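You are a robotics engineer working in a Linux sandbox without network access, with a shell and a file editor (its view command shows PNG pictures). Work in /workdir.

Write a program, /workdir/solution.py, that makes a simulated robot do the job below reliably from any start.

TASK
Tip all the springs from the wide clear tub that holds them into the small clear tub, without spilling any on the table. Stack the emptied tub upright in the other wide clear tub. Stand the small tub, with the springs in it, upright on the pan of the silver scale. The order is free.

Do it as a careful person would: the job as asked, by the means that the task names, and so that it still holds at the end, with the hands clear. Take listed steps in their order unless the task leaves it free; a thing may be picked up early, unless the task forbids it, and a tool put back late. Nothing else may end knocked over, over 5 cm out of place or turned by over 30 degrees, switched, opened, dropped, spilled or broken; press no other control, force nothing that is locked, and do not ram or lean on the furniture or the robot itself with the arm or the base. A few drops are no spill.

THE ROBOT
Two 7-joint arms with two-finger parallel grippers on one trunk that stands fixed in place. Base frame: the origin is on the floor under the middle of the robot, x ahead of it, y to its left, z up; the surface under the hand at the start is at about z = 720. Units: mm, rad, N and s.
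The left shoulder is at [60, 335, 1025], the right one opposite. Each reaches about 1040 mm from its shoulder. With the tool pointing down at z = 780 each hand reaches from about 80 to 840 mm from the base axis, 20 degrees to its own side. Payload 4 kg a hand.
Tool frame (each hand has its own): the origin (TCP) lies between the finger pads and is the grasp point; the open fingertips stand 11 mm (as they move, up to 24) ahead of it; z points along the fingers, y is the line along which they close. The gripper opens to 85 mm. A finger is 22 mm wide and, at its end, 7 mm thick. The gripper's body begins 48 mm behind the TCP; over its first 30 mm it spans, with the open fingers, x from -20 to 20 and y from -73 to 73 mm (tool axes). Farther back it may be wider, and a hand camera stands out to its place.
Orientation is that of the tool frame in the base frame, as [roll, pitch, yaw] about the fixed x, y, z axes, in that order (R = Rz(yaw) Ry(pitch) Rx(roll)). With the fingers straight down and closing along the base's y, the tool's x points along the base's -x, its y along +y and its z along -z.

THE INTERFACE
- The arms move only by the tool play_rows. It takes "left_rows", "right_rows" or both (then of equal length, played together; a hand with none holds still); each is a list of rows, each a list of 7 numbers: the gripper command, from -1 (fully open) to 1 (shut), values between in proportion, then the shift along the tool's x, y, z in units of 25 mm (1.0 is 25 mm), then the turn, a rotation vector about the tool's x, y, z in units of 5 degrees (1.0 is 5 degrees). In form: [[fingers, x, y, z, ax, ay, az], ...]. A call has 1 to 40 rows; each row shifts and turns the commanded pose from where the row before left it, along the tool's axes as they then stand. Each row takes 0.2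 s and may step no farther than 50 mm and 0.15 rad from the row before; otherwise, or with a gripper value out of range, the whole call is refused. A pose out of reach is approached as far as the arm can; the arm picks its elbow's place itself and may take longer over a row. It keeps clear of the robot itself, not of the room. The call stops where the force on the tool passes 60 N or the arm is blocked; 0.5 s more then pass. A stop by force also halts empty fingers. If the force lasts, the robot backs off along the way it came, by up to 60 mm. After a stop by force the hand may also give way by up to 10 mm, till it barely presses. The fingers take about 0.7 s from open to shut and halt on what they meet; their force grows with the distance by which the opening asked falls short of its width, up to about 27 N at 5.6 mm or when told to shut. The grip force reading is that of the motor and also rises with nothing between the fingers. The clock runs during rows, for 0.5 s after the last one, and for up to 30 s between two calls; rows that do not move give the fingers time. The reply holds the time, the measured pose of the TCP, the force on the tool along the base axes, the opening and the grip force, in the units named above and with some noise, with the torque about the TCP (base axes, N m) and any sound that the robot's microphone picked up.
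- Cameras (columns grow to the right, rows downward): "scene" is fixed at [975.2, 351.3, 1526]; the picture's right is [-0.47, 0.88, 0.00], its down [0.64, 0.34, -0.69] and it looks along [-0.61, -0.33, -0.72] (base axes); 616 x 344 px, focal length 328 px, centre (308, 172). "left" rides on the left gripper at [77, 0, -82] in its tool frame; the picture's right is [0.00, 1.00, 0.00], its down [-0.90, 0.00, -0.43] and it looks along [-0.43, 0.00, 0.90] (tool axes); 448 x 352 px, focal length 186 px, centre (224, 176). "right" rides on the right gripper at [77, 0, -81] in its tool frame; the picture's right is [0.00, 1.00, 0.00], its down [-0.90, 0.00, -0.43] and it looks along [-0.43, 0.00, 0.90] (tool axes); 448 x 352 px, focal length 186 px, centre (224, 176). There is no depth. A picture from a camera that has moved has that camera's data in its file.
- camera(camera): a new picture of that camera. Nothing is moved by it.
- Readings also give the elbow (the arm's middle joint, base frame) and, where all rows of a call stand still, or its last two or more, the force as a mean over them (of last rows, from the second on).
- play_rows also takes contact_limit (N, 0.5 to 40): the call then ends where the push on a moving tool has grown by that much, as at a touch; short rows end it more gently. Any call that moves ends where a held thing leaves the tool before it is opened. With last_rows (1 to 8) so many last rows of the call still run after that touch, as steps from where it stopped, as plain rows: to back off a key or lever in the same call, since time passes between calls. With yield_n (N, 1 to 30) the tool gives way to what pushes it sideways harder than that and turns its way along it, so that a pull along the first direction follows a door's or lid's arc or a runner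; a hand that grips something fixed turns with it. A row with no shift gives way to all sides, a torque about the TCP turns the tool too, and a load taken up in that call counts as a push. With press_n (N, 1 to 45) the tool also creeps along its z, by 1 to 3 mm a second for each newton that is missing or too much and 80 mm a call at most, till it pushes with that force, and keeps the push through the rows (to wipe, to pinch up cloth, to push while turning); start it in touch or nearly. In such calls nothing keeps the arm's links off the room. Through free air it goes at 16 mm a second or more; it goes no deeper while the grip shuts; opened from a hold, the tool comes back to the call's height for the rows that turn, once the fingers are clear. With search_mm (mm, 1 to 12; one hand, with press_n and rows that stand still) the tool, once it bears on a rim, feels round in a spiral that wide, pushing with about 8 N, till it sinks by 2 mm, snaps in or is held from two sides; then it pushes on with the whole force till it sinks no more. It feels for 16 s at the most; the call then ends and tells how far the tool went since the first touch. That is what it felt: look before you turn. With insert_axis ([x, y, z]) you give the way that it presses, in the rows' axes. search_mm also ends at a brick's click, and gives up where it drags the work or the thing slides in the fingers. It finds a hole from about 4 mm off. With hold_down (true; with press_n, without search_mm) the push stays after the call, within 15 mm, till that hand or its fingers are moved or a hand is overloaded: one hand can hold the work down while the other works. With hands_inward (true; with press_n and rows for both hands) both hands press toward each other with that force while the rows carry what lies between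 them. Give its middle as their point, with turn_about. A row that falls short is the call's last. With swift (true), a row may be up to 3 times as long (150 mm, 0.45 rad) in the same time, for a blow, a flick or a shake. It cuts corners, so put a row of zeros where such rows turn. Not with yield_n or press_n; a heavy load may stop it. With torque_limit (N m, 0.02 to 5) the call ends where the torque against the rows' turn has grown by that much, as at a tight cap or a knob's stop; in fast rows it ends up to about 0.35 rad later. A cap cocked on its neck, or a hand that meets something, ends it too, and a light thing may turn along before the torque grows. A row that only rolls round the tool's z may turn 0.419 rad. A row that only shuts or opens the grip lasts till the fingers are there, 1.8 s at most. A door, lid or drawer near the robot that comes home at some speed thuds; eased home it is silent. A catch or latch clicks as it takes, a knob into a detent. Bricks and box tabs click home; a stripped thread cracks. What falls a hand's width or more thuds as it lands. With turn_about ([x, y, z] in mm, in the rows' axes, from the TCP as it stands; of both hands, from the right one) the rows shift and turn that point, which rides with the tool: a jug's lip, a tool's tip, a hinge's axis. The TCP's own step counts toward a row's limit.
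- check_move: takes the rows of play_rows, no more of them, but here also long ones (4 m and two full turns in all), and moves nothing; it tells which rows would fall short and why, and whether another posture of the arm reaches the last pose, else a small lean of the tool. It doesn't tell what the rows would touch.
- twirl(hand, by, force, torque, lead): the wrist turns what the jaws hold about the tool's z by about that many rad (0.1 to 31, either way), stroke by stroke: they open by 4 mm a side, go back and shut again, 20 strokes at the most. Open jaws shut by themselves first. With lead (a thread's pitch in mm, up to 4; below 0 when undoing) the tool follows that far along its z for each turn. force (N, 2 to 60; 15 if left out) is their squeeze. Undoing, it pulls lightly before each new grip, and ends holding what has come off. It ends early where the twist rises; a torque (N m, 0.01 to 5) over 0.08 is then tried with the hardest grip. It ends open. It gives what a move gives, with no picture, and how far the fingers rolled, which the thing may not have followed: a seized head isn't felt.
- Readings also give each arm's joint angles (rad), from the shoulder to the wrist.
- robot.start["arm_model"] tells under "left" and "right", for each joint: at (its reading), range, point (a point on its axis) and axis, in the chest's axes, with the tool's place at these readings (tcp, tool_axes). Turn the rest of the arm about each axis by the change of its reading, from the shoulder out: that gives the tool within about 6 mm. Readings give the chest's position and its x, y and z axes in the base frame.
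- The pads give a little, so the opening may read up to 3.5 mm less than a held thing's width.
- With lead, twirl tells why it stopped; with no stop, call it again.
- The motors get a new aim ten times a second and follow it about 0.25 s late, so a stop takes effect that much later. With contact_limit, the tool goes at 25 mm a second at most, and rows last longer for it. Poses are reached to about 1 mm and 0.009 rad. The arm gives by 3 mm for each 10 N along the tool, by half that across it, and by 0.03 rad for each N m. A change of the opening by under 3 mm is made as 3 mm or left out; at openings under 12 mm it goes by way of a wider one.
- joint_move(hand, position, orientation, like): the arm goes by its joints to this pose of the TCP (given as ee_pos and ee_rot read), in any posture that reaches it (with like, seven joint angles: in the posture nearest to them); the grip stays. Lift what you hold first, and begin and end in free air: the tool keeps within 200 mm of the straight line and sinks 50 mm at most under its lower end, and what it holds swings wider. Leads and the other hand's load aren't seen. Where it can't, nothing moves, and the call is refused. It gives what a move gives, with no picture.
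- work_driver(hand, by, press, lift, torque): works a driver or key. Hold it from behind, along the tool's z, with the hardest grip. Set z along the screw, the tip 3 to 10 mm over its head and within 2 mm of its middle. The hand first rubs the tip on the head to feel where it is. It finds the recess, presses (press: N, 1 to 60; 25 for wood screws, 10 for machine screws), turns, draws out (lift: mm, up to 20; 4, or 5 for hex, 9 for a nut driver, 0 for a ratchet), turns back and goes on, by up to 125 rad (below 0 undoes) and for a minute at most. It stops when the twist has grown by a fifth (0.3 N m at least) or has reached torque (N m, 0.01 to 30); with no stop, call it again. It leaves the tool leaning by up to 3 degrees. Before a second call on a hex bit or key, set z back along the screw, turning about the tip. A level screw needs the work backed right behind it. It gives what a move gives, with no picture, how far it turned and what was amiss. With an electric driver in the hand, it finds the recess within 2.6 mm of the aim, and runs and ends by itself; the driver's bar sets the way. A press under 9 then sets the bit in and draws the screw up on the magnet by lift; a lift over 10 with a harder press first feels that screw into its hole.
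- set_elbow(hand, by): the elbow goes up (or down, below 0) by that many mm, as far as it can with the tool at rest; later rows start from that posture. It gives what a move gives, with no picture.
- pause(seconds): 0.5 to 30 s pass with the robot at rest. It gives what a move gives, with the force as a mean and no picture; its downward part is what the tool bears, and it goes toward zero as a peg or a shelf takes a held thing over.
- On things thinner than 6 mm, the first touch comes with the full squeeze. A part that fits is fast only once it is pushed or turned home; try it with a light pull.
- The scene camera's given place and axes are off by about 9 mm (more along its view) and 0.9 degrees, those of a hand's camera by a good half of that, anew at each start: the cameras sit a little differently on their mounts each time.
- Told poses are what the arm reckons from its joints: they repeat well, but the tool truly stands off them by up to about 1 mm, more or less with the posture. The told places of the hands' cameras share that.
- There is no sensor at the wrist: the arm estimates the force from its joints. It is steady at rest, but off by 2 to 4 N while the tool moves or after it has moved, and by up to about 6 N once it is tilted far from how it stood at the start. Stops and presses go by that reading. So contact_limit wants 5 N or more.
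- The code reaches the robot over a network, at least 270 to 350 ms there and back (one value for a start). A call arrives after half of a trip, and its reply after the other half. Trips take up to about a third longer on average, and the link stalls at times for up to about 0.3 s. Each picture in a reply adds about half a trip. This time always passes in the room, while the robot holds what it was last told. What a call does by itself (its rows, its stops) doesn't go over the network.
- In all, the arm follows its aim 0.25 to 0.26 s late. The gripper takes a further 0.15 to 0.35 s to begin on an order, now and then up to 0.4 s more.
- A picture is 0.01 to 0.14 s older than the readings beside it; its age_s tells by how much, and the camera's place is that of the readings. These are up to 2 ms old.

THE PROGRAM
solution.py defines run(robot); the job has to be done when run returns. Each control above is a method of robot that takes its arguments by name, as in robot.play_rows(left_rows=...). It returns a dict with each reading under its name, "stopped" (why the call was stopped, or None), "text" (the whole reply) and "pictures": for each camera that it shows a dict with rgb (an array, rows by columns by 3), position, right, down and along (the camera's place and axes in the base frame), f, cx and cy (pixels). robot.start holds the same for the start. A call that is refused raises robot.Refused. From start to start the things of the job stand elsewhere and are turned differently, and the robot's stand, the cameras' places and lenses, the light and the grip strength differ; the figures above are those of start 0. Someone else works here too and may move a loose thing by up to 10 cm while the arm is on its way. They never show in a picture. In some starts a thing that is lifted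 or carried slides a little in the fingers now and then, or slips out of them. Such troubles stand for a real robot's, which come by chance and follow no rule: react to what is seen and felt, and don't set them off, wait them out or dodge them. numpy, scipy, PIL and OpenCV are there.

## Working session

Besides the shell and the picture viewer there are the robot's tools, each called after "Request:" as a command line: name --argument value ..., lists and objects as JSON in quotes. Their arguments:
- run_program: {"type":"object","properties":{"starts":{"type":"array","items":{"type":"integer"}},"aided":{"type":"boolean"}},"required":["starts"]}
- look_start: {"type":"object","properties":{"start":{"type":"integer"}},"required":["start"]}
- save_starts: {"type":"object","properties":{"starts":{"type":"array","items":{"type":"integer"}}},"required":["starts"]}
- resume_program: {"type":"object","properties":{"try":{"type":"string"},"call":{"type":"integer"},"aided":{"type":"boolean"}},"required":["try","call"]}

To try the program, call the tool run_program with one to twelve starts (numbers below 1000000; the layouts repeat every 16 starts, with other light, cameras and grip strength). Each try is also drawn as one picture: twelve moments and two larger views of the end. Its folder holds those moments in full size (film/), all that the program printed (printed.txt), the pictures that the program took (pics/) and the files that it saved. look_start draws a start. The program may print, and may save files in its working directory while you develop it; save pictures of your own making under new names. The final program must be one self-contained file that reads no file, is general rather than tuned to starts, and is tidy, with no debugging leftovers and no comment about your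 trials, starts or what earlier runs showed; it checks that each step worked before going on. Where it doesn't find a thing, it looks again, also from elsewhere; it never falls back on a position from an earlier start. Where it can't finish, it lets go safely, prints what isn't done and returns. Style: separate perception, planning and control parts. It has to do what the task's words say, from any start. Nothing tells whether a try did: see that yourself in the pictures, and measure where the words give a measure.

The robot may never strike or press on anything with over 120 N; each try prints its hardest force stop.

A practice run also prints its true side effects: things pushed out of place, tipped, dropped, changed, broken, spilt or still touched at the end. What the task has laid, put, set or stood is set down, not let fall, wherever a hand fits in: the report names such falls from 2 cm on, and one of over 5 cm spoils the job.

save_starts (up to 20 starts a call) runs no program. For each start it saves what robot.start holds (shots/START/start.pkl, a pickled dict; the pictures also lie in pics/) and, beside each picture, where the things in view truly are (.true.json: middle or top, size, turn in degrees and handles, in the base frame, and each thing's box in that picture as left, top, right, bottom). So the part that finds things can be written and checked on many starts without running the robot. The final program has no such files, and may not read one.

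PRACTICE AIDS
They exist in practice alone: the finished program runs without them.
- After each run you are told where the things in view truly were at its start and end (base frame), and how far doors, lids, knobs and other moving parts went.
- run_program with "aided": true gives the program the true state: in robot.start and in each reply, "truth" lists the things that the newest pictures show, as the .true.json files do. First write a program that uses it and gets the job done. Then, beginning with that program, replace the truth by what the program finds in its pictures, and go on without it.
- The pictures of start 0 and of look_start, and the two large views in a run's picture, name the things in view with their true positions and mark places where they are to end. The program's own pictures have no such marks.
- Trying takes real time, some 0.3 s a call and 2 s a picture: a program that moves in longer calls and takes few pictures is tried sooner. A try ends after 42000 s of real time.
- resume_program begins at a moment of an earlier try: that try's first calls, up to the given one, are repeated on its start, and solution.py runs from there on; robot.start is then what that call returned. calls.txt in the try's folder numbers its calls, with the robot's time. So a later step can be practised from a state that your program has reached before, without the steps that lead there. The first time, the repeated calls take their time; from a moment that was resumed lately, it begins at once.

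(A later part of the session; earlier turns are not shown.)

```bash
cd /workdir; ls dev runs; cat dev/build.sh; cat dev/p0.py dev/p1.py
```

```text
dev:
aided1.py
aided2.py
ba.py
base.py
build.sh
common.py
mont.py
mounts.pkl
mounts2.pkl
p0.py
p1.py
p2.py
p3.py
rec.py
show.py
t1.py
t2.py
t3.py
t4.py

runs:
002_start1
003_start1
004_start0
004_start6
005_start6
006_start10
006_start11
006_start13
006_start2
006_start3
006_start4
006_start5
006_start7
006_start8
006_start9
#!/bin/bash
cd /workdir/dev; cat p0.py p1.py p2.py p3.py "$@" > ../solution.py; python3 -m py_compile ../solution.py
"""Tip the springs into the small tub, nest the emptied tub, stand the small tub on the scale.

Lengths are in mm and angles in rad; poses are 4x4 matrices. The pose of a tub has its
origin in the middle of its rim and its z along its axis; its x points to where it is held.
"""
from dataclasses import dataclass
from itertools import product

import cv2
import numpy as np
from scipy.spatial.transform import Rotation

DEG = np.pi / 180
UP = np.array([0.0, 0.0, 1.0])
TABLE_Z = 720.0


@dataclass(frozen=True)
class Tub:
    name: str
    radius: float       # of the middle of the rolled rim
    height: float       # of the middle of the rolled rim over the foot
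    foot_radius: float
    lean: float         # of the wall where the fingers pinch it
    grip_depth: float   # of the fingertips under the rim


SPRING_TUB = Tub("spring tub", 73.9, 62.4, 49.0, 14 * DEG, 27.0)
EMPTY_TUB = Tub("other wide tub", 70.8, 62.4, 47.0, 14 * DEG, 27.0)
SMALL_TUB = Tub("small tub", 49.9, 56.4, 37.0, 10 * DEG, 22.0)
TUBS = (SPRING_TUB, EMPTY_TUB, SMALL_TUB)
BEAD = 1.8                  # half the thickness of a rolled rim
NEST_RISE = 24.0            # of the spring tub's foot when it sits in the other wide tub
SCALE_SIZE = (220.0, 170.0)
SCALE_HEIGHT = 18.0
PAN_SHIFT = 18.0            # of the pan's middle from the scale's, away from the display


# ---------------------------------------------------------------- geometry

def unit(v):
    v = np.asarray(v, float)
    return v / np.maximum(np.linalg.norm(v, axis=-1, keepdims=True), 1e-9)


def shift(*xyz):
    pose = np.eye(4)
    pose[:3, 3] = np.ravel(xyz)
    return pose


def turn(*rotation_vector):
    pose = np.eye(4)
    pose[:3, :3] = cv2.Rodrigues(np.ravel(rotation_vector).astype(float))[0]
    return pose


def nudge(six):
    """The small pose made of three shifts and three turns."""
    return shift(six[:3]) @ turn(six[3:6])


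def inverse(pose):
    return np.linalg.inv(pose)


def apply(pose, points):
    return np.asarray(points, float) @ pose[:3, :3].T + pose[:3, 3]


def turn_between(a, b):
    """Rotation vector from pose a to pose b, in a's axes."""
    return Rotation.from_matrix(a[:3, :3].T @ b[:3, :3]).as_rotvec()


def distance(a, b):
    return float(np.linalg.norm(a[:3, 3] - b[:3, 3]))


def level_distance(a, b):
    return float(np.linalg.norm(a[:2, 3] - b[:2, 3]))


def tilt_of(pose):
    return float(np.arccos(np.clip(pose[2, 2], -1, 1)))


def heading_of(vector):
    return float(np.arctan2(vector[1], vector[0]))


def circle(radius, count, z=0.0):
    a = np.linspace(0, 2 * np.pi, count, endpoint=False)
    return np.stack([radius * np.cos(a), radius * np.sin(a), np.full(count, z)], -1)


# -------------------------------------------------------------- perception

class View:
    """One picture. `mount` corrects the camera's told pose, in the camera's own axes."""

    def __init__(self, picture, mount=None, opening=None):
        self.rgb = np.asarray(picture["rgb"], np.float32)
        self.focal = float(picture["f"])
        self.centre = np.array([picture["cx"], picture["cy"]]) - 0.5
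        axes = np.column_stack([picture["right"], picture["down"], picture["along"]])
        self.told = shift(picture["position"]) @ turn(Rotation.from_matrix(axes).as_rotvec())
        self.mount = np.eye(4) if mount is None else mount
        self.red, self.green, self.blue = cv2.split(cv2.GaussianBlur(self.rgb, (0, 0), 0.6))
        self.paleness = (self.blue + 10) / (self.red + 10)
        self.light = np.percentile(self.red, 90)
        self.free = np.ones(self.blue.shape, np.float32)
        if opening is not None:
            self._mask_gripper(opening)
        self.cues = cv2.merge([self.blue, self.paleness])
        self.springs = self._find_springs() * self.free
        self.clear = self.free - self.springs

    def _find_springs(self):
        """Springs lying together are bluish, glittering and not dark."""
        paleness, green, blue = (cv2.blur(c, (7, 7)) for c in (self.paleness, self.green, self.blue))
        grain = np.abs(self.green - cv2.medianBlur(self.green, 5))
        glitter = cv2.medianBlur(np.uint8(np.minimum(4 * grain, 255)), 7) / (4 * green + 80)
        mask = (paleness > 1.0) & (green > 0.36 * self.light) & (green > 0.72 * blue) & (glitter > 0.025)
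        return np.float32(cv2.morphologyEx(np.uint8(mask), cv2.MORPH_OPEN, disc(2)))

    def _mask_gripper(self, opening):
        """Blank out the dark pixels in the part of the picture where the fingers stand."""
        inner, outer = 0.75 * opening - 16, 0.75 * opening + 30
        half = np.array([(inner, 8), (outer, 8), (outer + 50, 50), (230, 95), (230, 180),
                         (0, 180), (0, 95), (inner, 95)])
        region = np.zeros(self.free.shape, np.uint8)
        for side in (-1, 1):
            cv2.fillPoly(region, [np.int32(half * (side, 1) + self.centre)], 1)
        dark = (region > 0) & (self.red < 0.45 * self.light)
        self.free[cv2.dilate(dark.astype(np.uint8), np.ones((3, 3))) > 0] = 0

    @property
    def pose(self):
        return self.told @ self.mount

    def project(self, points):
        local = apply(inverse(self.pose), points)
        return self.centre + self.focal * local[..., :2] / np.maximum(local[..., 2:], 1.0)

    def rays(self, pixels):
        """Directions of these pixels, in the camera's axes."""
        xy = (np.asarray(pixels) - self.centre) / self.focal
        return unit(np.concatenate([xy, np.ones_like(xy[..., :1])], -1))


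def sample(image, pixels):
    """The image's values at a 2-D array of pixels; 0 outside the picture."""
    pixels = np.clip(pixels, -50, 5000).astype(np.float32)
    return cv2.remap(image, pixels[..., 0], pixels[..., 1], cv2.INTER_LINEAR)


def disc(radius):
    return cv2.getStructuringElement(cv2.MORPH_ELLIPSE, (2 * int(radius) + 1,) * 2)


def level_grid(z, step, x=(120, 980), y=(-600, 500)):
    """Points that cover the work area at one height."""
    xs, ys = np.meshgrid(np.arange(*x, step), np.arange(*y, step), indexing="ij")
    return np.stack([xs, ys, np.full(xs.shape, z)], -1)


def line_strength(middle, one, other, floor):
    """By what share a line's middle stands out over both of its sides."""
    flank = 0.7 * np.maximum(one, other) + 0.3 * np.minimum(one, other)
    return (middle - flank) / (middle + floor)


@dataclass
class Marks:
    """Where a view shows a rim: the rim's points, their pixels and the normals there."""
    view: View
    points: np.ndarray
    pixels: np.ndarray
    normals: np.ndarray
    in_sight: int

    def misses(self, pose):
        return ((self.view.project(apply(pose, self.points)) - self.pixels) * self.normals).sum(1)


@dataclass
class Sighting:
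    pose: np.ndarray
    support: float      # share of the rim in sight that is confirmed
    in_sight: float     # share of the rim that is in sight
    miss: float         # mean distance of the marks from the rim, in pixels

    @property
    def sure(self):
        return self.support > 0.7 and self.in_sight > 0.4

    @property
    def merit(self):
        return self.support * min(1.0, 0.5 + self.in_sight) - 0.1 * self.miss


RIM_POINTS = 120


def rim_marks(view, tub, pose, reach):
    """Look for the rim, a line bluer than its sides, within `reach` pixels of this pose."""
    ring = circle(tub.radius, RIM_POINTS)
    line = view.project(apply(pose, ring))
    tangent = unit(np.roll(line, -1, 0) - np.roll(line, 1, 0))
    normal = tangent[:, ::-1] * (1, -1)
    depth = np.maximum(apply(inverse(view.pose) @ pose, ring)[:, 2], 40)
    side = (normal * (1.6 + BEAD * view.focal / depth)[:, None])[:, None]
    offsets = np.arange(-reach, reach + 0.1, 0.25)
    pixels = line[:, None] + offsets[:, None] * normal[:, None]

    def value(at):
        return sum(sample(view.cues, at + k * tangent[:, None]) for k in (-1.2, 0, 1.2)) / 3

    middle = (value(pixels - 0.2 * side) + value(pixels + 0.2 * side)) / 2
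    cues = line_strength(middle, value(pixels - side), value(pixels + side), np.array([20, 0.1]))
    strength = np.maximum(cues[..., 0], np.minimum(cues[..., 1], 0.04 + 0.1 * cues[..., 1]))
    free = np.minimum(sample(view.clear, pixels - side), sample(view.clear, pixels + side)) > 0.99
    bright = middle[..., 0] > 0.3 * view.light
    strength = np.where(free & bright, strength, 0) * (1 - 0.3 * (offsets / (reach + 2)) ** 2)
    in_sight = free.mean(1) > 0.6
    rows, best = np.arange(RIM_POINTS), strength.argmax(1)
    good = in_sight & (strength[rows, best] > 0.015) & (best > 0) & (best < len(offsets) - 1)
    return Marks(view, ring[good], pixels[rows, best][good], normal[good], int(in_sight.sum()))


def robust_solve(misses, start, spread, tolerance, rounds=3):
    """Parameters near 0 (within about `spread`) that make most of the misses small."""
    x, spread = np.array(start, float), np.asarray(spread, float)
    for _ in range(rounds):
        miss = misses(x)
        slopes = np.column_stack([(misses(x + step) - miss) * 100 for step in np.diag(spread / 100)])
        weighted = slopes.T / (1 + (miss / tolerance) ** 2) ** 2
        x -= spread * np.linalg.solve(weighted @ slopes + np.eye(len(x)), weighted @ miss + x / spread)
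    return x


STANDING = (15, 15, 0.3, 0.002, 0.002)    # how far a guess may be off: shifts, then tilts
LOOSE = (15, 15, 6, 0.06, 0.06)
HELD = (0.7, 5, 5, 0.08, 0.08)            # the same, about the pinched point of the rim


def fit_rim(views, tub, guess, spread, reaches=(6, 3, 2)):
    """Refine the pose of a tub from its rim."""
    pivot = shift(tub.radius if spread is HELD else 0, 0, 0)
    before, after = guess @ pivot, inverse(pivot)

    def posed(x):
        return before @ nudge(np.append(x, 0)) @ after

    def misses(x):
        pose = posed(x)
        return np.concatenate([m.misses(pose) for m in marks])

    x = np.zeros(5)
    for reach in reaches:
        marks = [rim_marks(view, tub, posed(x), reach) for view in views]
        x = robust_solve(misses, x, spread, 0.7 * reach)
    miss, in_sight = np.abs(misses(x)), sum(m.in_sight for m in marks)
    return Sighting(posed(x), (miss < 1.0).sum() / max(in_sight, 1),
                    max(m.in_sight for m in marks) / RIM_POINTS, miss.mean() if miss.size else 9.0)


def rim_candidates(view, radius, z, count=4, step=2.0):
    """Middles of the likeliest level rings of this radius at this height."""
    grid = level_grid(z, step)
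    pixels = view.project(grid)
    blue, clear = sample(view.blue, pixels), np.float32(sample(view.clear, pixels) > 0.99)
    blue, clear = cv2.GaussianBlur(blue, (0, 0), 0.7), cv2.erode(clear, np.ones((5, 5)))

    def moved(image, by):
        matrix = np.float32([[1, 0, -by[1] / step], [0, 1, -by[0] / step]])
        return cv2.warpAffine(image, matrix, image.shape[::-1])

    votes, seen = np.zeros_like(blue), np.zeros_like(blue)
    for way in circle(1.0, 48)[:24]:
        line = line_strength(blue, moved(blue, 6 * way), moved(blue, -6 * way), 20)
        line = cv2.dilate(np.clip(line / 0.06, 0, 1), np.ones((2, 2))) * clear
        for side in (-radius, radius):
            votes += moved(line, side * way)
            seen += moved(clear, side * way)
    score = cv2.GaussianBlur(votes / np.maximum(seen, 30), (0, 0), 0.7)
    middles = []
    for _ in range(count):
        row, column = np.unravel_index(score.argmax(), score.shape)
        if score[row, column] > 0.25:
            middles.append(grid[row, column])
        cv2.circle(score, (int(column), int(row)), int(12 / step), 0, -1)
    return middles


def spring_share(view, tub, pose):
    """Share of a tub's floor, as far as it is in sight, that shows springs."""
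    floor = np.array([circle(r * tub.foot_radius, 24, 8 - tub.height) for r in (0.25, 0.5, 0.75)])
    pixels = view.project(apply(pose, floor))
    return sample(view.springs, pixels).sum() / max(sample(view.free, pixels).sum(), 20)


def fit_standing(view, tub, guess, reaches=(6, 3, 2)):
    """Fit a tub that stands as guessed or, if that suits the picture better, askew."""
    as_guessed = fit_rim([view], tub, guess, STANDING, reaches)
    if as_guessed.support > 0.85:
        return as_guessed
    askew = fit_rim([view], tub, as_guessed.pose, LOOSE, (6, 4, 3, 2))
    return askew if askew.support > max(0.85, as_guessed.support + 0.1) else as_guessed


def find_tub(views, tub, foot_heights=(TABLE_Z,), filled=None, taken=()):
    """The pose of this tub on which the views agree best, or None.

    `filled` says whether it must show springs; `taken` lists the poses of other tubs.
    """
    found = []
    for view, foot_z in product(views, foot_heights):
        for middle in rim_candidates(view, tub.radius, foot_z + tub.height):
            seen = fit_standing(view, tub, shift(middle), (4, 3, 2))
            if (seen.sure and filled in (None, spring_share(view, tub, seen.pose) > 0.4)
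                    and all(distance(seen.pose, other) > 15 for other in taken)
                    and not any(v is view and distance(seen.pose, s.pose) < 5 for v, s in found)):
                found.append((view, seen))

    def backing(seen):
        return seen.merit + sum(s.merit for _, s in found if distance(s.pose, seen.pose) < 8)

    return max((seen for _, seen in found), key=backing).pose if found else None


def springs_left(views, tub, poses):
    """Area (pixels) inside a held tub's outline that shows springs in all of these views."""
    left = np.ones_like(views[0].springs)
    for view, pose in zip(views, poses):
        body = np.concatenate([circle(tub.radius, 48), circle(tub.foot_radius, 48, -tub.height)])
        outline = cv2.convexHull(np.int32(view.project(apply(pose, body))))
        left *= view.springs * cv2.fillConvexPoly(np.zeros_like(left), outline, 1)
    return float(left.sum())


def find_held(view, tub, expected):
    """The tub in the fingers, which may have slid or swung from where it is expected."""
    best = fit_rim([view], tub, expected, HELD)
    if best.support < 0.85:
        pivot = shift(tub.radius, 0, 0)
        for slide, roll, pitch in product((0, -7, -14, 7), (0, -7, 7, -14, 14), (0, -5, 5, -10, 10)):
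            moved = nudge([0, 0, slide, roll * DEG, pitch * DEG, 0])
            other = fit_rim([view], tub, expected @ pivot @ moved @ inverse(pivot), HELD, (10, 6, 3, 2))
            if other.merit > best.merit + 0.03:
                best = other
            if best.support > 0.9 and best.sure:
                break
    return best


FINGERTIP = np.array([(11, 49.0, -1), (11, 49.0, 6.5), (11, 42.0, 6.5), (-11, 42.0, 6.5),
                      (-11, 42.0, -8)])     # outline of an open fingertip, seen from its camera


def fingertip_marks(views, tool):
    """The corners of both open fingertips (base frame, as in views[0]) and their pixels."""
    backdrop = np.median([view.red - view.blue for view in views], 0)
    steps = np.arange(-20, 20.1, 0.25)
    shifts = np.stack(np.meshgrid(steps, steps), -1).reshape(-1, 1, 2)
    points, pixels = [], []
    for side in (1, -1):
        corners = apply(tool, FINGERTIP * (1, side, 1))
        outline = views[0].project(corners)
        contrast = 0
        for a, b in zip(outline, outline[1:]):
            edge, out = shifts + np.linspace(a, b, 8)[1:-1], side * unit(b - a)[::-1] * (-1, 1)
            contrast += (sample(backdrop, edge + out) - sample(backdrop, edge - out)).sum(1)
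        points.append(corners)
        pixels.append(outline + shifts[contrast.argmax()])
    return np.concatenate(points), np.concatenate(pixels)


def calibrate_mount(views, tool):
    """How the hand camera truly sits, from views with open fingers; `tool` is views[0]'s.

    The fingertips fix its place. The rims, which must agree between the views, fix its aim.
    """
    spread, x, marks = [5, 5, 5, 0.01, 0.01, 0.01], np.zeros(6), []

    def remount(x):
        for view in views:
            view.mount = nudge(x)

    def misses(x):
        remount(x)
        fingers = (views[0].project(corners) - pixels).ravel()
        return np.concatenate([fingers] * 8 + [m.misses(posed(x, i)) for i, m in marks])

    def posed(x, i):
        return shift(x[6 + 2 * i], x[7 + 2 * i], 0) @ tubs[i][1]

    for _ in range(2):
        remount(x)
        corners, pixels = fingertip_marks(views, tool)
        x = robust_solve(misses, x, spread, 50)
    remount(x)
    found = [(tub, find_tub(views, tub, filled=tub is SPRING_TUB)) for tub in TUBS]
    tubs = [(tub, pose) for tub, pose in found if pose is not None]
    x, spread = np.append(x, np.zeros(2 * len(tubs))), spread + [10] * (2 * len(tubs))
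    for tolerance in (4, 2, 1):
        marks = []
        for (i, (tub, _)), view in product(enumerate(tubs), views):
            sighting = fit_rim([view], tub, posed(x, i), STANDING)
            if sighting.sure:
                marks.append((i, rim_marks(view, tub, sighting.pose, 2)))
        x = robust_solve(misses, x, spread, tolerance)
        remount(x)
    return nudge(x)


def find_pan(view, step=1.5):
    """The middle of the scale's pan: the scale is a grey slab of known size on the table."""
    grid = level_grid(TABLE_Z + SCALE_HEIGHT, step)
    pixels = view.project(grid)
    paleness, green = sample(view.paleness, pixels), sample(view.green, pixels)
    free = sample(view.free, pixels) > 0.99
    slabs = []
    for level in (0.6, 0.67, 0.74, 0.81, 0.88, 0.95):
        grey = np.uint8(free & (paleness > level) & (paleness < 1.45))
        grey = cv2.morphologyEx(grey, cv2.MORPH_OPEN, disc(12 / step))
        for contour in cv2.findContours(grey, cv2.RETR_EXTERNAL, cv2.CHAIN_APPROX_NONE)[0]:
            outline = np.float32(grid[contour[:, 0, 1], contour[:, 0, 0], :2])
            middle, sides, angle = cv2.minAreaRect(outline)
            error = np.abs(np.sort(sides)[::-1] - SCALE_SIZE).max()
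            if error < 10 and cv2.contourArea(outline) > 0.92 * sides[0] * sides[1]:
                slabs.append((error, middle, (angle + 90 * (sides[0] < sides[1])) * DEG))
    if not slabs:
        return None
    _, middle, angle = min(slabs)
    slab = shift(*middle, TABLE_Z + SCALE_HEIGHT) @ turn(0, 0, angle)
    local = apply(inverse(slab), grid)
    inside = (np.abs(local[..., :2]) < np.array(SCALE_SIZE) / 2 - 10).all(-1)
    ink = cv2.morphologyEx(green, cv2.MORPH_BLACKHAT, disc(12 / step)) / (green + 20)
    ends = [(ink[inside & (side * local[..., 0] > 50)] ** 2).sum() for side in (1, -1)]
    return apply(slab, [-PAN_SHIFT if ends[0] > ends[1] else PAN_SHIFT, 0, 0])
```

```bash
cd /workdir; cat dev/p2.py; cat dev/rec.py dev/common.py dev/show.py
```

```text
# ---------------------------------------------------------------- planning

SHOULDER = np.array([60.0, -335.0, 1025.0])     # of the right arm, which does the work
WORK_POSTURE = [0.19, 0.55, -1.11, 1.35, 0.49, 1.53, 1.89]  # elbow out, room to turn the hand
IDLE_PLACE = (330, 520, 1150)                   # of the left hand, out of the way
WRIST = np.array([0.0, 0.0, -310.0])            # in the tool's frame
LOWEST_WRIST_Z = TABLE_Z + 105
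TRAVEL_Z = TABLE_Z + 160                        # of the empty hand
CARRY_Z = TABLE_Z + 42                          # of a carried tub's foot, over the small parts
SHUT_TIP = 24.0                                 # of the shut fingertips ahead of the TCP
HOVER = 90.0                                    # of the hand back from its grip, to look
LIP_OFFSET = 12.0                               # of the pouring lip short of the small tub's middle
POUR_TILTS = np.array([30, 50, 60, 67, 74, 80, 86, 92, 98, 104, 110, 116, 122]) * DEG
EXTRA_TILTS = np.array([128, 134]) * DEG

# Places of the hand camera and turns of the hand (degrees) that cover the work area.
SURVEY = [((290, 0, 1150), 0), ((560, -120, 1070), -10), ((660, -80, 1090), -170),
          ((610, 60, 1060), -90), ((330, 160, 1060), -50)]
WIDER_SURVEY = [((300, 220, 1130), 0), ((330, -200, 1130), 0), ((600, -330, 1100), -10),
                ((620, -120, 1100), -90), ((560, 130, 1050), -20)]


def hand_down(position, yaw):
    return shift(position) @ turn(0, 0, yaw) @ turn(0, np.pi, 0)


def survey_pose(place, degrees):
    return hand_down(place, degrees * DEG) @ shift(-77, 0, 82)


def facing(pose, heading):
    """The same tub pose with its x toward this heading."""
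    way = pose[:3, :3].T @ [np.cos(heading), np.sin(heading), 0]
    return pose @ turn(0, 0, heading_of(way))


def upright(tub, place, foot_z, heading):
    return shift(place[0], place[1], foot_z + tub.height) @ turn(0, 0, heading)


def pinch(tub):
    """The tool's pose, in the tub's frame, with one finger on each side of the wall."""
    at_rim = shift(tub.radius - 4, 0, 0) @ turn(0, tub.lean, 0) @ hand_down((0, 0, 0), np.pi / 2)
    return at_rim @ shift(0, 0, tub.grip_depth - SHUT_TIP)


def grip_left(tub, hold):
    """How far the fingertips reach under the rim; `hold` is the tub in the tool's frame."""
    return SHUT_TIP - apply(hold, [tub.radius - 4, 0, 0])[2]


def blend(a, b, share, anchor=(0, 0, 0)):
    """A tool pose between a and b. The anchor (tool frame) goes straight, and the hand
    turns about the vertical the way round that its last joint allows."""
    yaws = [(heading_of(p[:3, 0]) + np.pi / 2) % (2 * np.pi) for p in (a, b)]
    rest_a, rest_b = turn(0, 0, -yaws[0]) @ a, turn(0, 0, -yaws[1]) @ b
    pose = (turn(0, 0, yaws[0] + share * (yaws[1] - yaws[0])) @ rest_a
            @ turn(share * turn_between(rest_a, rest_b)))
    pose[:3, 3] += (1 - share) * apply(a, anchor) + share * apply(b, anchor) - apply(pose, anchor)
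    return pose


def eased_path(start, waypoints, step, turn_step, anchor=(0, 0, 0)):
    """One pose a row through the waypoints, starting and stopping gently at each."""
    path = []
    for a, b in zip([start, *waypoints], waypoints):
        rough = [blend(a, b, share, anchor) for share in np.linspace(0, 1, 5)]
        rows = sum(max(distance(p, q) / step, np.linalg.norm(turn_between(p, q)) / turn_step)
                   for p, q in zip(rough, rough[1:]))
        count = np.arange(1, int(np.ceil(rows + min(2, rows))) + 1)
        shares = np.cumsum(np.minimum(np.minimum(count, count[::-1]), 3))
        path += [blend(a, b, share / shares[-1], anchor) for share in shares]
    return path


def rows_for(start, path, grip):
    return [[grip, *map(float, (inverse(a) @ b)[:3, 3] / 25), *map(float, turn_between(a, b) / (5 * DEG))]
            for a, b in zip([start, *path], path)]


def grip_headings(tub, pose, others):
    """Sides on which to hold a tub at this pose, best first: toward the shoulder, which
    leans the hand away from the robot, and clear of the other tubs."""
    def cost(heading):
        finger = apply(facing(pose, heading), [tub.radius + 25, 0, 0])
        gaps = [np.linalg.norm(finger[:2] - at[:2, 3]) - other.radius for other, at in others
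                if level_distance(pose, at) > 30]
        return abs(heading - home) / DEG + sum(3 * max(0, 45 - gap) for gap in gaps)

    home = heading_of(SHOULDER - pose[:3, 3]) - 10 * DEG
    return sorted(home + np.arange(-90, 91, 15) * DEG, key=cost)


def gap_to_tub(tub, pose, points):
    """The least distance of these points from the tub's body; below 0 within it."""
    local = apply(inverse(pose), points)
    profile = np.float32([(-99, BEAD), (tub.radius + BEAD, BEAD), (tub.radius + BEAD, -BEAD),
                          (tub.radius - 3, -10), (tub.foot_radius + 2, -tub.height), (-99, -tub.height)])
    return -max(cv2.pointPolygonTest(profile, (float(np.hypot(x, y)), float(z)), True)
                for x, y, z in local)


def pour_pose(small, other, heading, tilt):
    """The spring tub tilted over the small tub, its lip as low as the standing rims allow."""
    rims = np.concatenate([apply(small, circle(SMALL_TUB.radius, 48)),
                           apply(other, circle(EMPTY_TUB.radius, 48))])
    margin = BEAD + np.interp(tilt, [40 * DEG, 70 * DEG], [11, 3])
    lowest = (shift(small[:3, 3]) @ turn(0, 0, heading) @ shift(LIP_OFFSET, 0, 0)
              @ turn(0, -tilt, 0) @ shift(SPRING_TUB.radius, 0, 0))
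    floor = max(0.0, LOWEST_WRIST_Z - apply(lowest @ pinch(SPRING_TUB), WRIST)[2])
    rise = 110.0
    for _ in range(12):
        rise = max(floor, rise - gap_to_tub(SPRING_TUB, shift(rise * UP) @ lowest, rims) + margin)
    return shift(rise * UP) @ lowest


def pour_headings(small, other):
    """Sides of the small tub from which to pour, best first. The level hand then lies across
    the arm's line of reach, its wrist at an easy distance from the shoulder."""
    def cost(heading):
        wrist = apply(pour_pose(small, other, heading, 105 * DEG) @ pinch(SPRING_TUB), WRIST)
        span = np.linalg.norm((wrist - SHOULDER)[:2])
        crowding = 150 - level_distance(pour_pose(small, other, heading, 0), other)
        return abs(heading - across) / DEG + max(0, 370 - span, span - 620) + max(0, crowding) / 2

    across = heading_of(small[:3, 3] - SHOULDER) + 62 * DEG
    return sorted(across + np.arange(-40, 61, 10) * DEG, key=cost)


def carry_route(tub, start, goal, others):
    """Upright tub poses from start to over the goal: low and round the other tubs where
    there is a way, else over them."""
    a, b = start[:2, 3], goal[:2, 3]

    def passable(via):
        line = np.concatenate([np.linspace(a, via, 25), np.linspace(via, b, 25)])
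        for other, at in others:
            gaps = np.linalg.norm(line - at[:2, 3], axis=1) - other.radius - tub.radius
            if gaps.min() < max(0, min(25, gaps[0] - 0.5, gaps[-1] - 0.5)):
                return False
        return True

    def legs(via):
        return np.linalg.norm(via - a), np.linalg.norm(b - via)

    detours = [a + share * (b - a) + side * unit(b - a)[::-1] * (-1, 1)
               for share in (0, 0.25, 0.5, 0.75, 1) for side in range(-200, 201, 20)]
    via = next((v for v in [b] + sorted(detours, key=lambda v: sum(legs(v))) if passable(v)), None)
    foot_z = max(CARRY_Z, goal[2, 3] - tub.height)
    if via is None:
        via, foot_z = b, max(foot_z, *(at[2, 3] + 18 for _, at in others))
    first, last = (heading_of(p[:3, 0]) % (2 * np.pi) for p in (start, goal))
    route = [upright(tub, a, foot_z, first), upright(tub, b, foot_z, last)]
    if via is not b:
        route.insert(1, upright(tub, via, foot_z, first + (last - first) * legs(via)[0] / sum(legs(via))))
    return route


# ---- practice recording
def run(robot):
    import pickle, sys
    log = open('log.txt', 'w'); shots = []
    def say(*a): log.write(' '.join(map(str, a)) + '\n'); log.flush()
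    def where():
        f, names = sys._getframe(2), []
        while f:
            if f.f_code.co_name in ('survey', 'pick', 'pour', 'stack', 'weigh', 'set_down', 'free_the_hand', 'check_hold', 'let_go', 'tip', 'bring_over', 'review'): names.append(f.f_code.co_name)
            f = f.f_back
        return '.'.join(names[::-1])
    def state():
        j = job[0]
        t = ' '.join(f"{t.name[:3]}{np.round(p[:3,3]).astype(int).tolist()}/{tilt_of(p)/DEG:.0f}" for t, p in j.poses.items() if t is not j.held)
        if j.held:
            h = j.held_pose(); t += f" held mid{np.round(apply(h,[0,0,-j.held.height/2])).astype(int).tolist()}/{tilt_of(h)/DEG:.0f} depth {grip_left(j.held,j.hold):.1f} swing {np.round(turn_between(inverse(pinch(j.held)), j.hold)/DEG,1).tolist()}"
        return t
    class Spy:
        start, Refused = robot.start, robot.Refused
        def __getattr__(s, name):
            def call(**k):
                w = where()
                if last[0] == 'camera': say('   belief', state())
                last[0] = name
                try: r = getattr(robot, name)(**k)
                except robot.Refused as e: say(n[0], name, w, 'REFUSED', e); raise
                n[0] += 1
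                if name == 'camera':
                    j = job[0]
                    shots.append({**r, 'label': w, 'call': n[0], 'right_opening': j.arm.opening, 'mount': j.mount, 'hold': j.hold, 'held': j.held and j.held.name, 'poses': {t.name: p for t, p in j.poses.items()}, 'c2t': j.camera_to_tool, 'pan': j.pan})
                    say(n[0], 'SNAP', len(shots) - 1, w, ' '.join(f"{t['name'][:7]}{[int(c) for c in t['centre']]}/{t['tilt']}" for t in r.get('truth', []) if t['name'].endswith('tub')))
                elif name == 'check_move': say(n[0], name, w, r['text'][:150].replace('\n', ' '))
                else:
                    h = 'left' if 'left_rows' in k else 'right'
                    extra = [l for l in r['text'].split('\n') if not l.startswith(('left', 'right', 'time', 'chest'))]
                    say(n[0], w, 't', r['time'], r[h + '_ee_pos'], 'F', r[h + '_contact_force'], 'o', r[h + '_opening'], 'q', np.round(r[h + '_joint angles'], 1).tolist(), *extra)
                return r
            return call
    job, n, last = [None], [0], [None]
    job[0] = Job(Spy())
    try: globals().get('experiment', Job.do)(job[0])
    finally:
        say('   belief', state(), 'pan', job[0].pan)
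        pickle.dump(shots, open('shots.pkl', 'wb'))
import pickle,glob,os,sys
for f in ['p0','p1','p2','p3']:
    if os.path.exists(f'/workdir/dev/{f}.py'): exec(open(f'/workdir/dev/{f}.py').read())
np.set_printoptions(precision=2,suppress=True,linewidth=170)
NAMES={'clear spring tub':SPRING_TUB,'small packing tub':SMALL_TUB,'empty clear tub':EMPTY_TUB}
def load(run): return pickle.load(open(f'{run}/shots.pkl','rb'))
def tr(r): return {t['name']:t for t in r.get('truth',[])}
def tool(r): 
    T=shift(r['right_ee_pos']); T[:3,:3]=Rotation.from_euler('xyz',r['right_ee_rot']).as_matrix(); return T
def opening(r):
    if 'right_opening' in r: return r['right_opening']
    l=r['label']
    return 85 if 'survey' in l else 30 if l.startswith(('hover','near','at ','again')) else 20 if l.endswith(('open','done')) else 5
def view(r,m=None): return View(r['pictures']['right'],m,opening(r))
_d=pickle.load(open('/workdir/shots/0/start.pkl','rb')); CAM=inverse(tool(_d))@view(_d).told
def nominal(tub,r,depth,lean):
    u=np.array([1.,0,0]); z=-np.cos(lean)*UP-np.sin(lean)*u; y=-(np.cos(lean)*u-np.sin(lean)*UP)
    T=shift(r*u+z*(depth-24)); T[:3,:3]=np.column_stack([np.cross(y,z),y,z]); return inverse(T)
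def err(pose,tub,t):
    return apply(pose,[0,0,-tub.height+t['size'][2]/2])-t['centre'],tilt_of(pose)/DEG-t['tilt']
def draw(v,items,sc=.6,label=''):
    im=v.rgb[...,::-1].astype(np.uint8).copy()
    cv2.drawContours(im,cv2.findContours(np.uint8(v.springs),0,1)[0],-1,(0,255,0),1)
    im=cv2.resize(im,None,fx=sc,fy=sc,interpolation=cv2.INTER_AREA if sc<1 else cv2.INTER_CUBIC)
    for tub,P in items:
        for p in v.project(apply(P,circle(tub.radius,36))): cv2.circle(im,tuple(int(a) for a in np.clip((p+.5)*sc,-9,9999)),1,(0,0,255),-1)
    cv2.putText(im,label,(2,12),0,0.4,(0,0,255),1)
    return im
def sheet(ims,cols):
    ims=list(ims)
    while len(ims)%cols: ims.append(ims[0]*0)
    cv2.imwrite('/tmp/m.png',np.vstack([np.hstack(ims[i:i+cols]) for i in range(0,len(ims),cols)]))
import sys,cv2,numpy as np,pickle,re
# usage: show.py cols scale regex run...
cols,sc,rx=int(sys.argv[1]),float(sys.argv[2]),sys.argv[3]
ims=[]
for run in sys.argv[4:]:
  for i,r in enumerate(pickle.load(open(f'runs/{run}/shots.pkl','rb'))):
    if re.search(rx,f"{i}:{r['label']}"):
        im=list(r['pictures'].values())[0]['rgb'][...,::-1]
        im=cv2.resize(im,(int(448*sc),int(352*sc)),interpolation=cv2.INTER_CUBIC if sc>=1 else cv2.INTER_AREA)
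        cv2.putText(im,f"{run} {i}:{r['label']}",(2,12),0,0.4,(0,0,255),1); ims.append(im)
while len(ims)%cols: ims.append(ims[0]*0)
cv2.imwrite('/tmp/m.png',np.vstack([np.hstack(ims[i:i+cols]) for i in range(0,len(ims),cols)]))
```

```bash
cd /workdir; cat dev/p3.py
```

```text
# ----------------------------------------------------------------- control

class Setback(Exception):
    """A step did not go as planned."""


class Arm:
    """Moves one arm along poses and keeps its readings."""

    def __init__(self, robot, side):
        self.robot, self.side, self.grip = robot, side, -1.0
        self._read(robot.start)
        self.aim = self.pose

    def _read(self, reply):
        rotation = Rotation.from_euler("xyz", reply[f"{self.side}_ee_rot"])
        self.pose = shift(reply[f"{self.side}_ee_pos"]) @ turn(rotation.as_rotvec())
        self.opening = reply[f"{self.side}_opening"]

    def _rows(self, path):
        return {f"{self.side}_rows": rows_for(self.aim, path, self.grip)}

    def play(self, path, **options):
        """Go through these poses, one a row. Returns why it ended early, or None."""
        for first in range(0, len(path), 40):
            part = path[first:first + 40]
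            reply = self.robot.play_rows(**self._rows(part), **options)
            self._read(reply)
            self.aim = part[-1]
            short = (distance(self.pose, self.aim) > 6
                     or np.linalg.norm(turn_between(self.pose, self.aim)) > 3 * DEG)
            if reply["stopped"] or short:
                self.aim = self.pose
                return reply["stopped"] or "the arm fell short"
        return None

    def follow(self, path, **options):
        ended = self.play(path, **options)
        if ended:
            raise Setback(ended)

    def go(self, *waypoints, step=35.0, turn_step=0.13, anchor=(0, 0, 0), **options):
        self.follow(eased_path(self.aim, waypoints, step, turn_step, anchor), **options)

    def travel_route(self, goal):
        """Waypoints that keep the empty hand over the tubs on its way."""
        ends = (self.aim, goal) if level_distance(self.aim, goal) > 15 else ()
        return [shift((TRAVEL_Z - p[2, 3]) * UP) @ p for p in ends if p[2, 3] < TRAVEL_Z - 15] + [goal]

    def travel(self, goal):
        self.go(*self.travel_route(goal))

    def reaches(self, waypoints):
        """Whether the arm can pass through these poses from where it is."""
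        path = []
        for a, b in zip([self.aim, *waypoints], waypoints):
            path += [blend(a, b, 0.5), b]
        try:
            return "every row is in reach" in self.robot.check_move(**self._rows(path))["text"]
        except self.robot.Refused:
            return False

    def take_posture(self, goal, joints):
        angles = Rotation.from_matrix(goal[:3, :3]).as_euler("xyz")
        reply = self.robot.joint_move(hand=self.side, position=goal[:3, 3].tolist(),
                                      orientation=angles.tolist(), like=joints)
        self._read(reply)
        self.aim = self.pose

    def set_opening(self, opening):
        self.grip = 1 - 2 * opening / 85
        self.follow([self.aim] * 2)


class Job:
    """The three steps, each checked; after a setback it looks at the table anew and goes on."""

    def __init__(self, robot):
        self.robot = robot
        self.arm, self.idle_arm = Arm(robot, "right"), Arm(robot, "left")
        self.camera_to_tool = inverse(View(robot.start["pictures"]["right"]).told) @ self.arm.pose
        self.mount = None       # the hand camera's correction
        self.poses = {}         # where each tub stands, or last stood
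        self.pan = None
        self.held = None        # the tub in the fingers
        self.hold = None        # its pose in the tool's frame
        self.pouring = None     # heading and tilt while the spring tub is tipped
        self.pour_begun = self.emptied = False

    # Looking

    def look(self):
        picture = self.robot.camera(camera="right")["pictures"]["right"]
        return View(picture, self.mount, self.arm.opening)

    def tool_in(self, view):
        return view.told @ self.camera_to_tool

    def others(self, tub):
        return [(t, pose) for t, pose in self.poses.items() if t not in (tub, self.held)]

    def search(self, views, tub):
        """Find a tub, wherever it can stand at this stage of the job."""
        feet = [TABLE_Z]
        if self.emptied and tub is not EMPTY_TUB:
            feet.append(TABLE_Z + (SCALE_HEIGHT if tub is SMALL_TUB else NEST_RISE))
        filled = tub is (SMALL_TUB if self.emptied else SPRING_TUB)
        if self.pour_begun and not self.emptied and tub is not EMPTY_TUB:
            filled = None
        return find_tub(views, tub, feet, filled, [pose for _, pose in self.others(tub)])

    def survey(self):
        """Find the three tubs and the pan with the empty hand."""
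        self.arm.set_opening(85)
        self.rise()
        self.settle_posture()
        views = [self.view_from(*station) for station in SURVEY]
        if self.mount is None:
            self.mount = calibrate_mount(views, self.tool_in(views[0]))
        self.poses, further = {}, list(WIDER_SURVEY)
        while True:
            for tub in (EMPTY_TUB, SPRING_TUB, SMALL_TUB):
                if tub not in self.poses and (pose := self.search(views, tub)) is not None:
                    self.poses[tub] = pose
            pans = [pan for pan in map(find_pan, views) if pan is not None]
            if pans:
                self.pan = np.median(pans, 0)
            missing = [t.name for t in TUBS if t not in self.poses] + ["scale"] * (self.pan is None)
            if not missing:
                return
            if not further:
                raise Setback("not found: " + ", ".join(missing))
            views = [self.view_from(*further.pop(0))]

    def view_from(self, place, degrees):
        self.arm.travel(survey_pose(place, degrees))
        return self.look()

    def track(self, view, tub):
        """Update where a standing tub is; returns how far that is from where it was."""
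        before = self.poses[tub]
        seen = fit_standing(view, tub, before)
        if seen.support > 0.7 and seen.in_sight > 0.25:
            self.poses[tub] = seen.pose
        elif seen.support < 0.55 and seen.in_sight > 0.25:
            pose = self.search([view], tub)
            if pose is None:
                raise Setback(f"the {tub.name} is no longer where it was")
            self.poses[tub] = pose
        return level_distance(before, self.poses[tub])

    def check_hold(self):
        """Measure how the tub sits in the fingers; returns the view that was used."""
        view, tub = self.look(), self.held
        tool = self.tool_in(view)
        seen = find_held(view, tub, tool @ self.hold)
        if seen.support > 0.7 and seen.in_sight > 0.25:
            hold = inverse(tool) @ seen.pose
            self.hold = hold @ turn(0, 0, heading_of(inverse(hold)[:3, 3]))
        if self.arm.opening < 1.5:
            raise Setback(f"the {tub.name} is not in the fingers")
        return view

    def require_firm_hold(self):
        swing = turn_between(inverse(pinch(self.held)), self.hold)
        if grip_left(self.held, self.hold) < 14 or np.linalg.norm(swing[:2]) > 14 * DEG:
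            raise Setback(f"the {self.held.name} has slid in the fingers")

    # Handling

    def rise(self):
        self.arm.go(shift(max(0.0, TRAVEL_Z + 100 - self.arm.aim[2, 3]) * UP) @ self.arm.aim)

    def settle_posture(self):
        """Bring the arm into its working posture, where it is or at a survey station."""
        for goal in (survey_pose(*SURVEY[0]), self.arm.aim, survey_pose(*SURVEY[1])):
            try:
                return self.arm.take_posture(goal, WORK_POSTURE)
            except self.robot.Refused:
                continue

    def first_in_reach(self, choices, waypoints_for, what):
        for choice in choices:
            if self.arm.reaches(waypoints_for(choice)):
                return choice
        raise Setback(f"{what} is out of reach")

    def pick(self, tub):
        """Pinch a tub by its wall and lift it, following it if it is moved meanwhile."""
        def grip(heading, back=0.0):
            return facing(self.poses[tub], heading) @ pinch(tub) @ shift(0, 0, -back)

        self.arm.set_opening(26)
        for _ in range(4):
            side = self.first_in_reach(grip_headings(tub, self.poses[tub], self.others(tub)),
                                       lambda h: self.arm.travel_route(grip(h, HOVER)) + [grip(h)],
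                                       f"the {tub.name}")
            self.arm.travel(grip(side, HOVER))
            if self.track(self.look(), tub) > 12:
                continue
            hover = self.arm.aim
            self.arm.go(grip(side, tub.grip_depth + 12), step=15)
            if self.track(self.look(), tub) < 8:
                touched = self.arm.play(eased_path(self.arm.aim, [grip(side)], 5, 0.05), contact_limit=9)
                if self.track(self.look(), tub) < 6 and not touched:
                    break
            self.arm.go(hover, step=15)
        else:
            raise Setback(f"the fingers did not get round the wall of the {tub.name}")
        self.held, self.hold = tub, inverse(self.arm.aim) @ facing(self.poses[tub], side)
        self.arm.set_opening(0)
        self.check_hold()
        self.arm.go(shift(20 * UP) @ self.arm.aim, step=6)
        self.check_hold()
        self.require_firm_hold()

    def held_pose(self):
        return self.arm.aim @ self.hold

    def tools_for(self, tub_poses):
        return [pose @ inverse(self.hold) for pose in tub_poses]

    def carry(self, *tub_poses):
        self.arm.go(*self.tools_for(tub_poses), step=20, turn_step=0.1, anchor=self.hold[:3, 3])

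    def route_to(self, goal):
        return carry_route(self.held, self.held_pose(), goal, self.others(self.held))

    def bring_over(self, place, foot_z, clearance, what):
        """Carry the held tub to over a place on which it can then be set down."""
        tub = self.held

        def route(heading):
            return self.route_to(upright(tub, place, foot_z + clearance, heading))

        side = self.first_in_reach(grip_headings(tub, upright(tub, place, foot_z, 0), self.others(tub)),
                                   lambda h: self.tools_for(route(h) + [upright(tub, place, foot_z, h)]),
                                   what)
        self.carry(*route(side))

    def set_down(self, place, foot_z):
        """Lower the held tub till it stands, let go and back off."""
        tub, side = self.held, heading_of(self.held_pose()[:3, 0])
        self.carry(upright(tub, place, self.held_pose()[2, 3] - tub.height, side),
                   upright(tub, place, foot_z + 16, side))
        self.check_hold()
        self.poses[tub] = upright(tub, place, foot_z, side)
        down = self.tools_for([shift(8 * UP) @ self.poses[tub], self.poses[tub]])
        self.arm.play(eased_path(self.arm.aim, down, 4, 0.03), contact_limit=7)
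        self.let_go()

    def let_go(self):
        self.held = None
        self.arm.set_opening(18)
        self.arm.go(self.arm.aim @ shift(0, 0, -HOVER), step=12)

    def free_the_hand(self):
        """Put a held tub back where it stood."""
        if self.held and self.arm.opening >= 1.5:
            if self.pouring:
                self.tip_back()
            stood = self.poses[self.held]
            foot_z = stood[2, 3] - self.held.height
            self.check_hold()
            if level_distance(stood, self.held_pose()) > 20:
                self.bring_over(stood[:3, 3], foot_z, 25, "the tub's old place")
            self.set_down(stood[:3, 3], foot_z)
        elif self.held:
            self.let_go()
        self.pouring = None

    # The steps

    def pour_poses(self, side, tilts):
        return [pour_pose(self.poses[SMALL_TUB], self.poses[EMPTY_TUB], side, tilt) for tilt in tilts]

    def tip(self, goal, step):
        """Tilt the spring tub about its lip; new measurements are blended in on the way."""
        side, tilt = self.pouring
        tilts = np.linspace(tilt, goal, int(np.ceil(abs(goal - tilt) / step)) + 2)
        path = self.tools_for(self.pour_poses(side, tilts))
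        error = inverse(path[0]) @ self.arm.aim
        six = np.append(error[:3, 3], turn_between(path[0], self.arm.aim))
        fade = np.clip(1 - np.arange(len(path)) / min(5, len(path) - 1), 0, 1)
        try:
            self.arm.follow([pose @ nudge(share * six) for pose, share in zip(path, fade)][1:])
        finally:
            self.pouring = side, tilt_of(self.held_pose())

    def tip_back(self):
        self.tip(0.0, 4 * DEG)
        self.pouring = None

    def pour(self):
        """Tip the springs slowly into the small tub, till none is seen in the spring tub."""
        def approach(heading):
            start = self.pour_poses(heading, [0.0])[0]
            beside = start @ shift(SMALL_TUB.radius + 15, 0, 0)
            return self.route_to(upright(SPRING_TUB, beside[:3, 3], CARRY_Z, heading)) + [beside, start]

        self.pick(SPRING_TUB)
        for _ in range(3):
            side = self.first_in_reach(
                pour_headings(self.poses[SMALL_TUB], self.poses[EMPTY_TUB]),
                lambda h: self.tools_for(approach(h) + self.pour_poses(h, POUR_TILTS[::2])), "the small tub")
            self.carry(*approach(side)[:-1])
            if self.track(self.check_hold(), SMALL_TUB) < 15:
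                break
        else:
            raise Setback("the small tub does not stay in its place")
        self.require_firm_hold()
        self.carry(*self.pour_poses(side, [0.0]))
        self.pouring, self.pour_begun = (side, 0.0), True
        views, poses = [], []
        for tilt in (*POUR_TILTS, *EXTRA_TILTS):
            self.require_firm_hold()
            self.tip(tilt, (2.0 if tilt <= 50 * DEG else 0.5) * DEG)
            views.append(self.check_hold())
            poses.append(self.tool_in(views[-1]) @ self.hold)
            if tilt >= POUR_TILTS[-1] and springs_left(views[-2:], SPRING_TUB, poses[-2:]) < 20:
                self.emptied = True
                break
            if self.track(views[-1], SMALL_TUB) > 15:
                raise Setback("the small tub has moved")
        self.tip_back()
        if not self.emptied:
            raise Setback("springs are left in the spring tub")

    def stack(self):
        """Nest the emptied tub in the other wide tub."""
        if self.held is None:
            self.pick(SPRING_TUB)
        for _ in range(3):
            self.bring_over(self.poses[EMPTY_TUB][:3, 3], TABLE_Z + NEST_RISE, 58, "the other wide tub")
            if self.track(self.check_hold(), EMPTY_TUB) < 15:
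                break
        else:
            raise Setback("the other wide tub does not stay in its place")
        self.set_down(self.poses[EMPTY_TUB][:3, 3], TABLE_Z + NEST_RISE)
        view = self.look()
        self.track(view, EMPTY_TUB)
        self.confirm(view, SPRING_TUB)
        if not self.stacked():
            raise Setback("the emptied tub does not sit upright in the other one")

    def weigh(self):
        """Stand the small tub on the pan."""
        self.pick(SMALL_TUB)
        self.bring_over(self.pan, self.pan[2], 24, "the scale")
        self.check_hold()
        self.set_down(self.pan, self.pan[2])
        self.confirm(self.look(), SMALL_TUB)
        if not self.on_pan():
            raise Setback("the small tub does not stand on the pan")

    def confirm(self, view, tub):
        """Measure how a tub stands that has just been let go."""
        seen = fit_rim([view], tub, self.poses.pop(tub), LOOSE, (8, 5, 3, 2))
        if not seen.sure:
            raise Setback(f"the {tub.name} is not seen where it was set down")
        self.poses[tub] = seen.pose

    def stacked(self):
        upper, lower = self.poses.get(SPRING_TUB), self.poses.get(EMPTY_TUB)
        return (upper is not None and lower is not None and level_distance(upper, lower) < 12
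                and tilt_of(upper) < 7 * DEG and upper[2, 3] - lower[2, 3] < NEST_RISE + 10)

    def on_pan(self):
        small = self.poses.get(SMALL_TUB)
        return (small is not None and self.pan is not None and tilt_of(small) < 7 * DEG
                and level_distance(small, shift(self.pan)) < 22)

    def undone(self):
        steps = [(self.emptied, "the springs are not all tipped into the small tub"),
                 (self.stacked(), "the emptied tub is not stacked in the other wide tub"),
                 (self.on_pan(), "the small tub is not on the scale's pan")]
        return [text for done, text in steps if not done]

    def attempt(self):
        """Look at the table and do what is still to be done."""
        self.idle_arm.go(hand_down(IDLE_PLACE, 45 * DEG))
        self.survey()
        if not self.emptied:
            self.pour()
        if not self.stacked():
            self.stack()
        if not self.on_pan():
            self.weigh()

    def tried(self, action):
        try:
            action()
            return True
        except (Setback, self.robot.Refused) as setback:
            print(f"Setback: {setback}")
            return False

    def do(self):
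        for _ in range(6):
            if self.tried(self.attempt) and not self.undone():
                break
            if not any(self.tried(self.free_the_hand) for _ in range(3)):
                self.tried(self.let_go)
        self.tried(self.rise)
        print("Not done: " + "; ".join(self.undone()) if self.undone() else "Done.")


def run(robot):
    Job(robot).do()
```

```bash
cd /workdir; dev/build.sh rec.py; wc -l solution.py
```

```text
1057 solution.py
```

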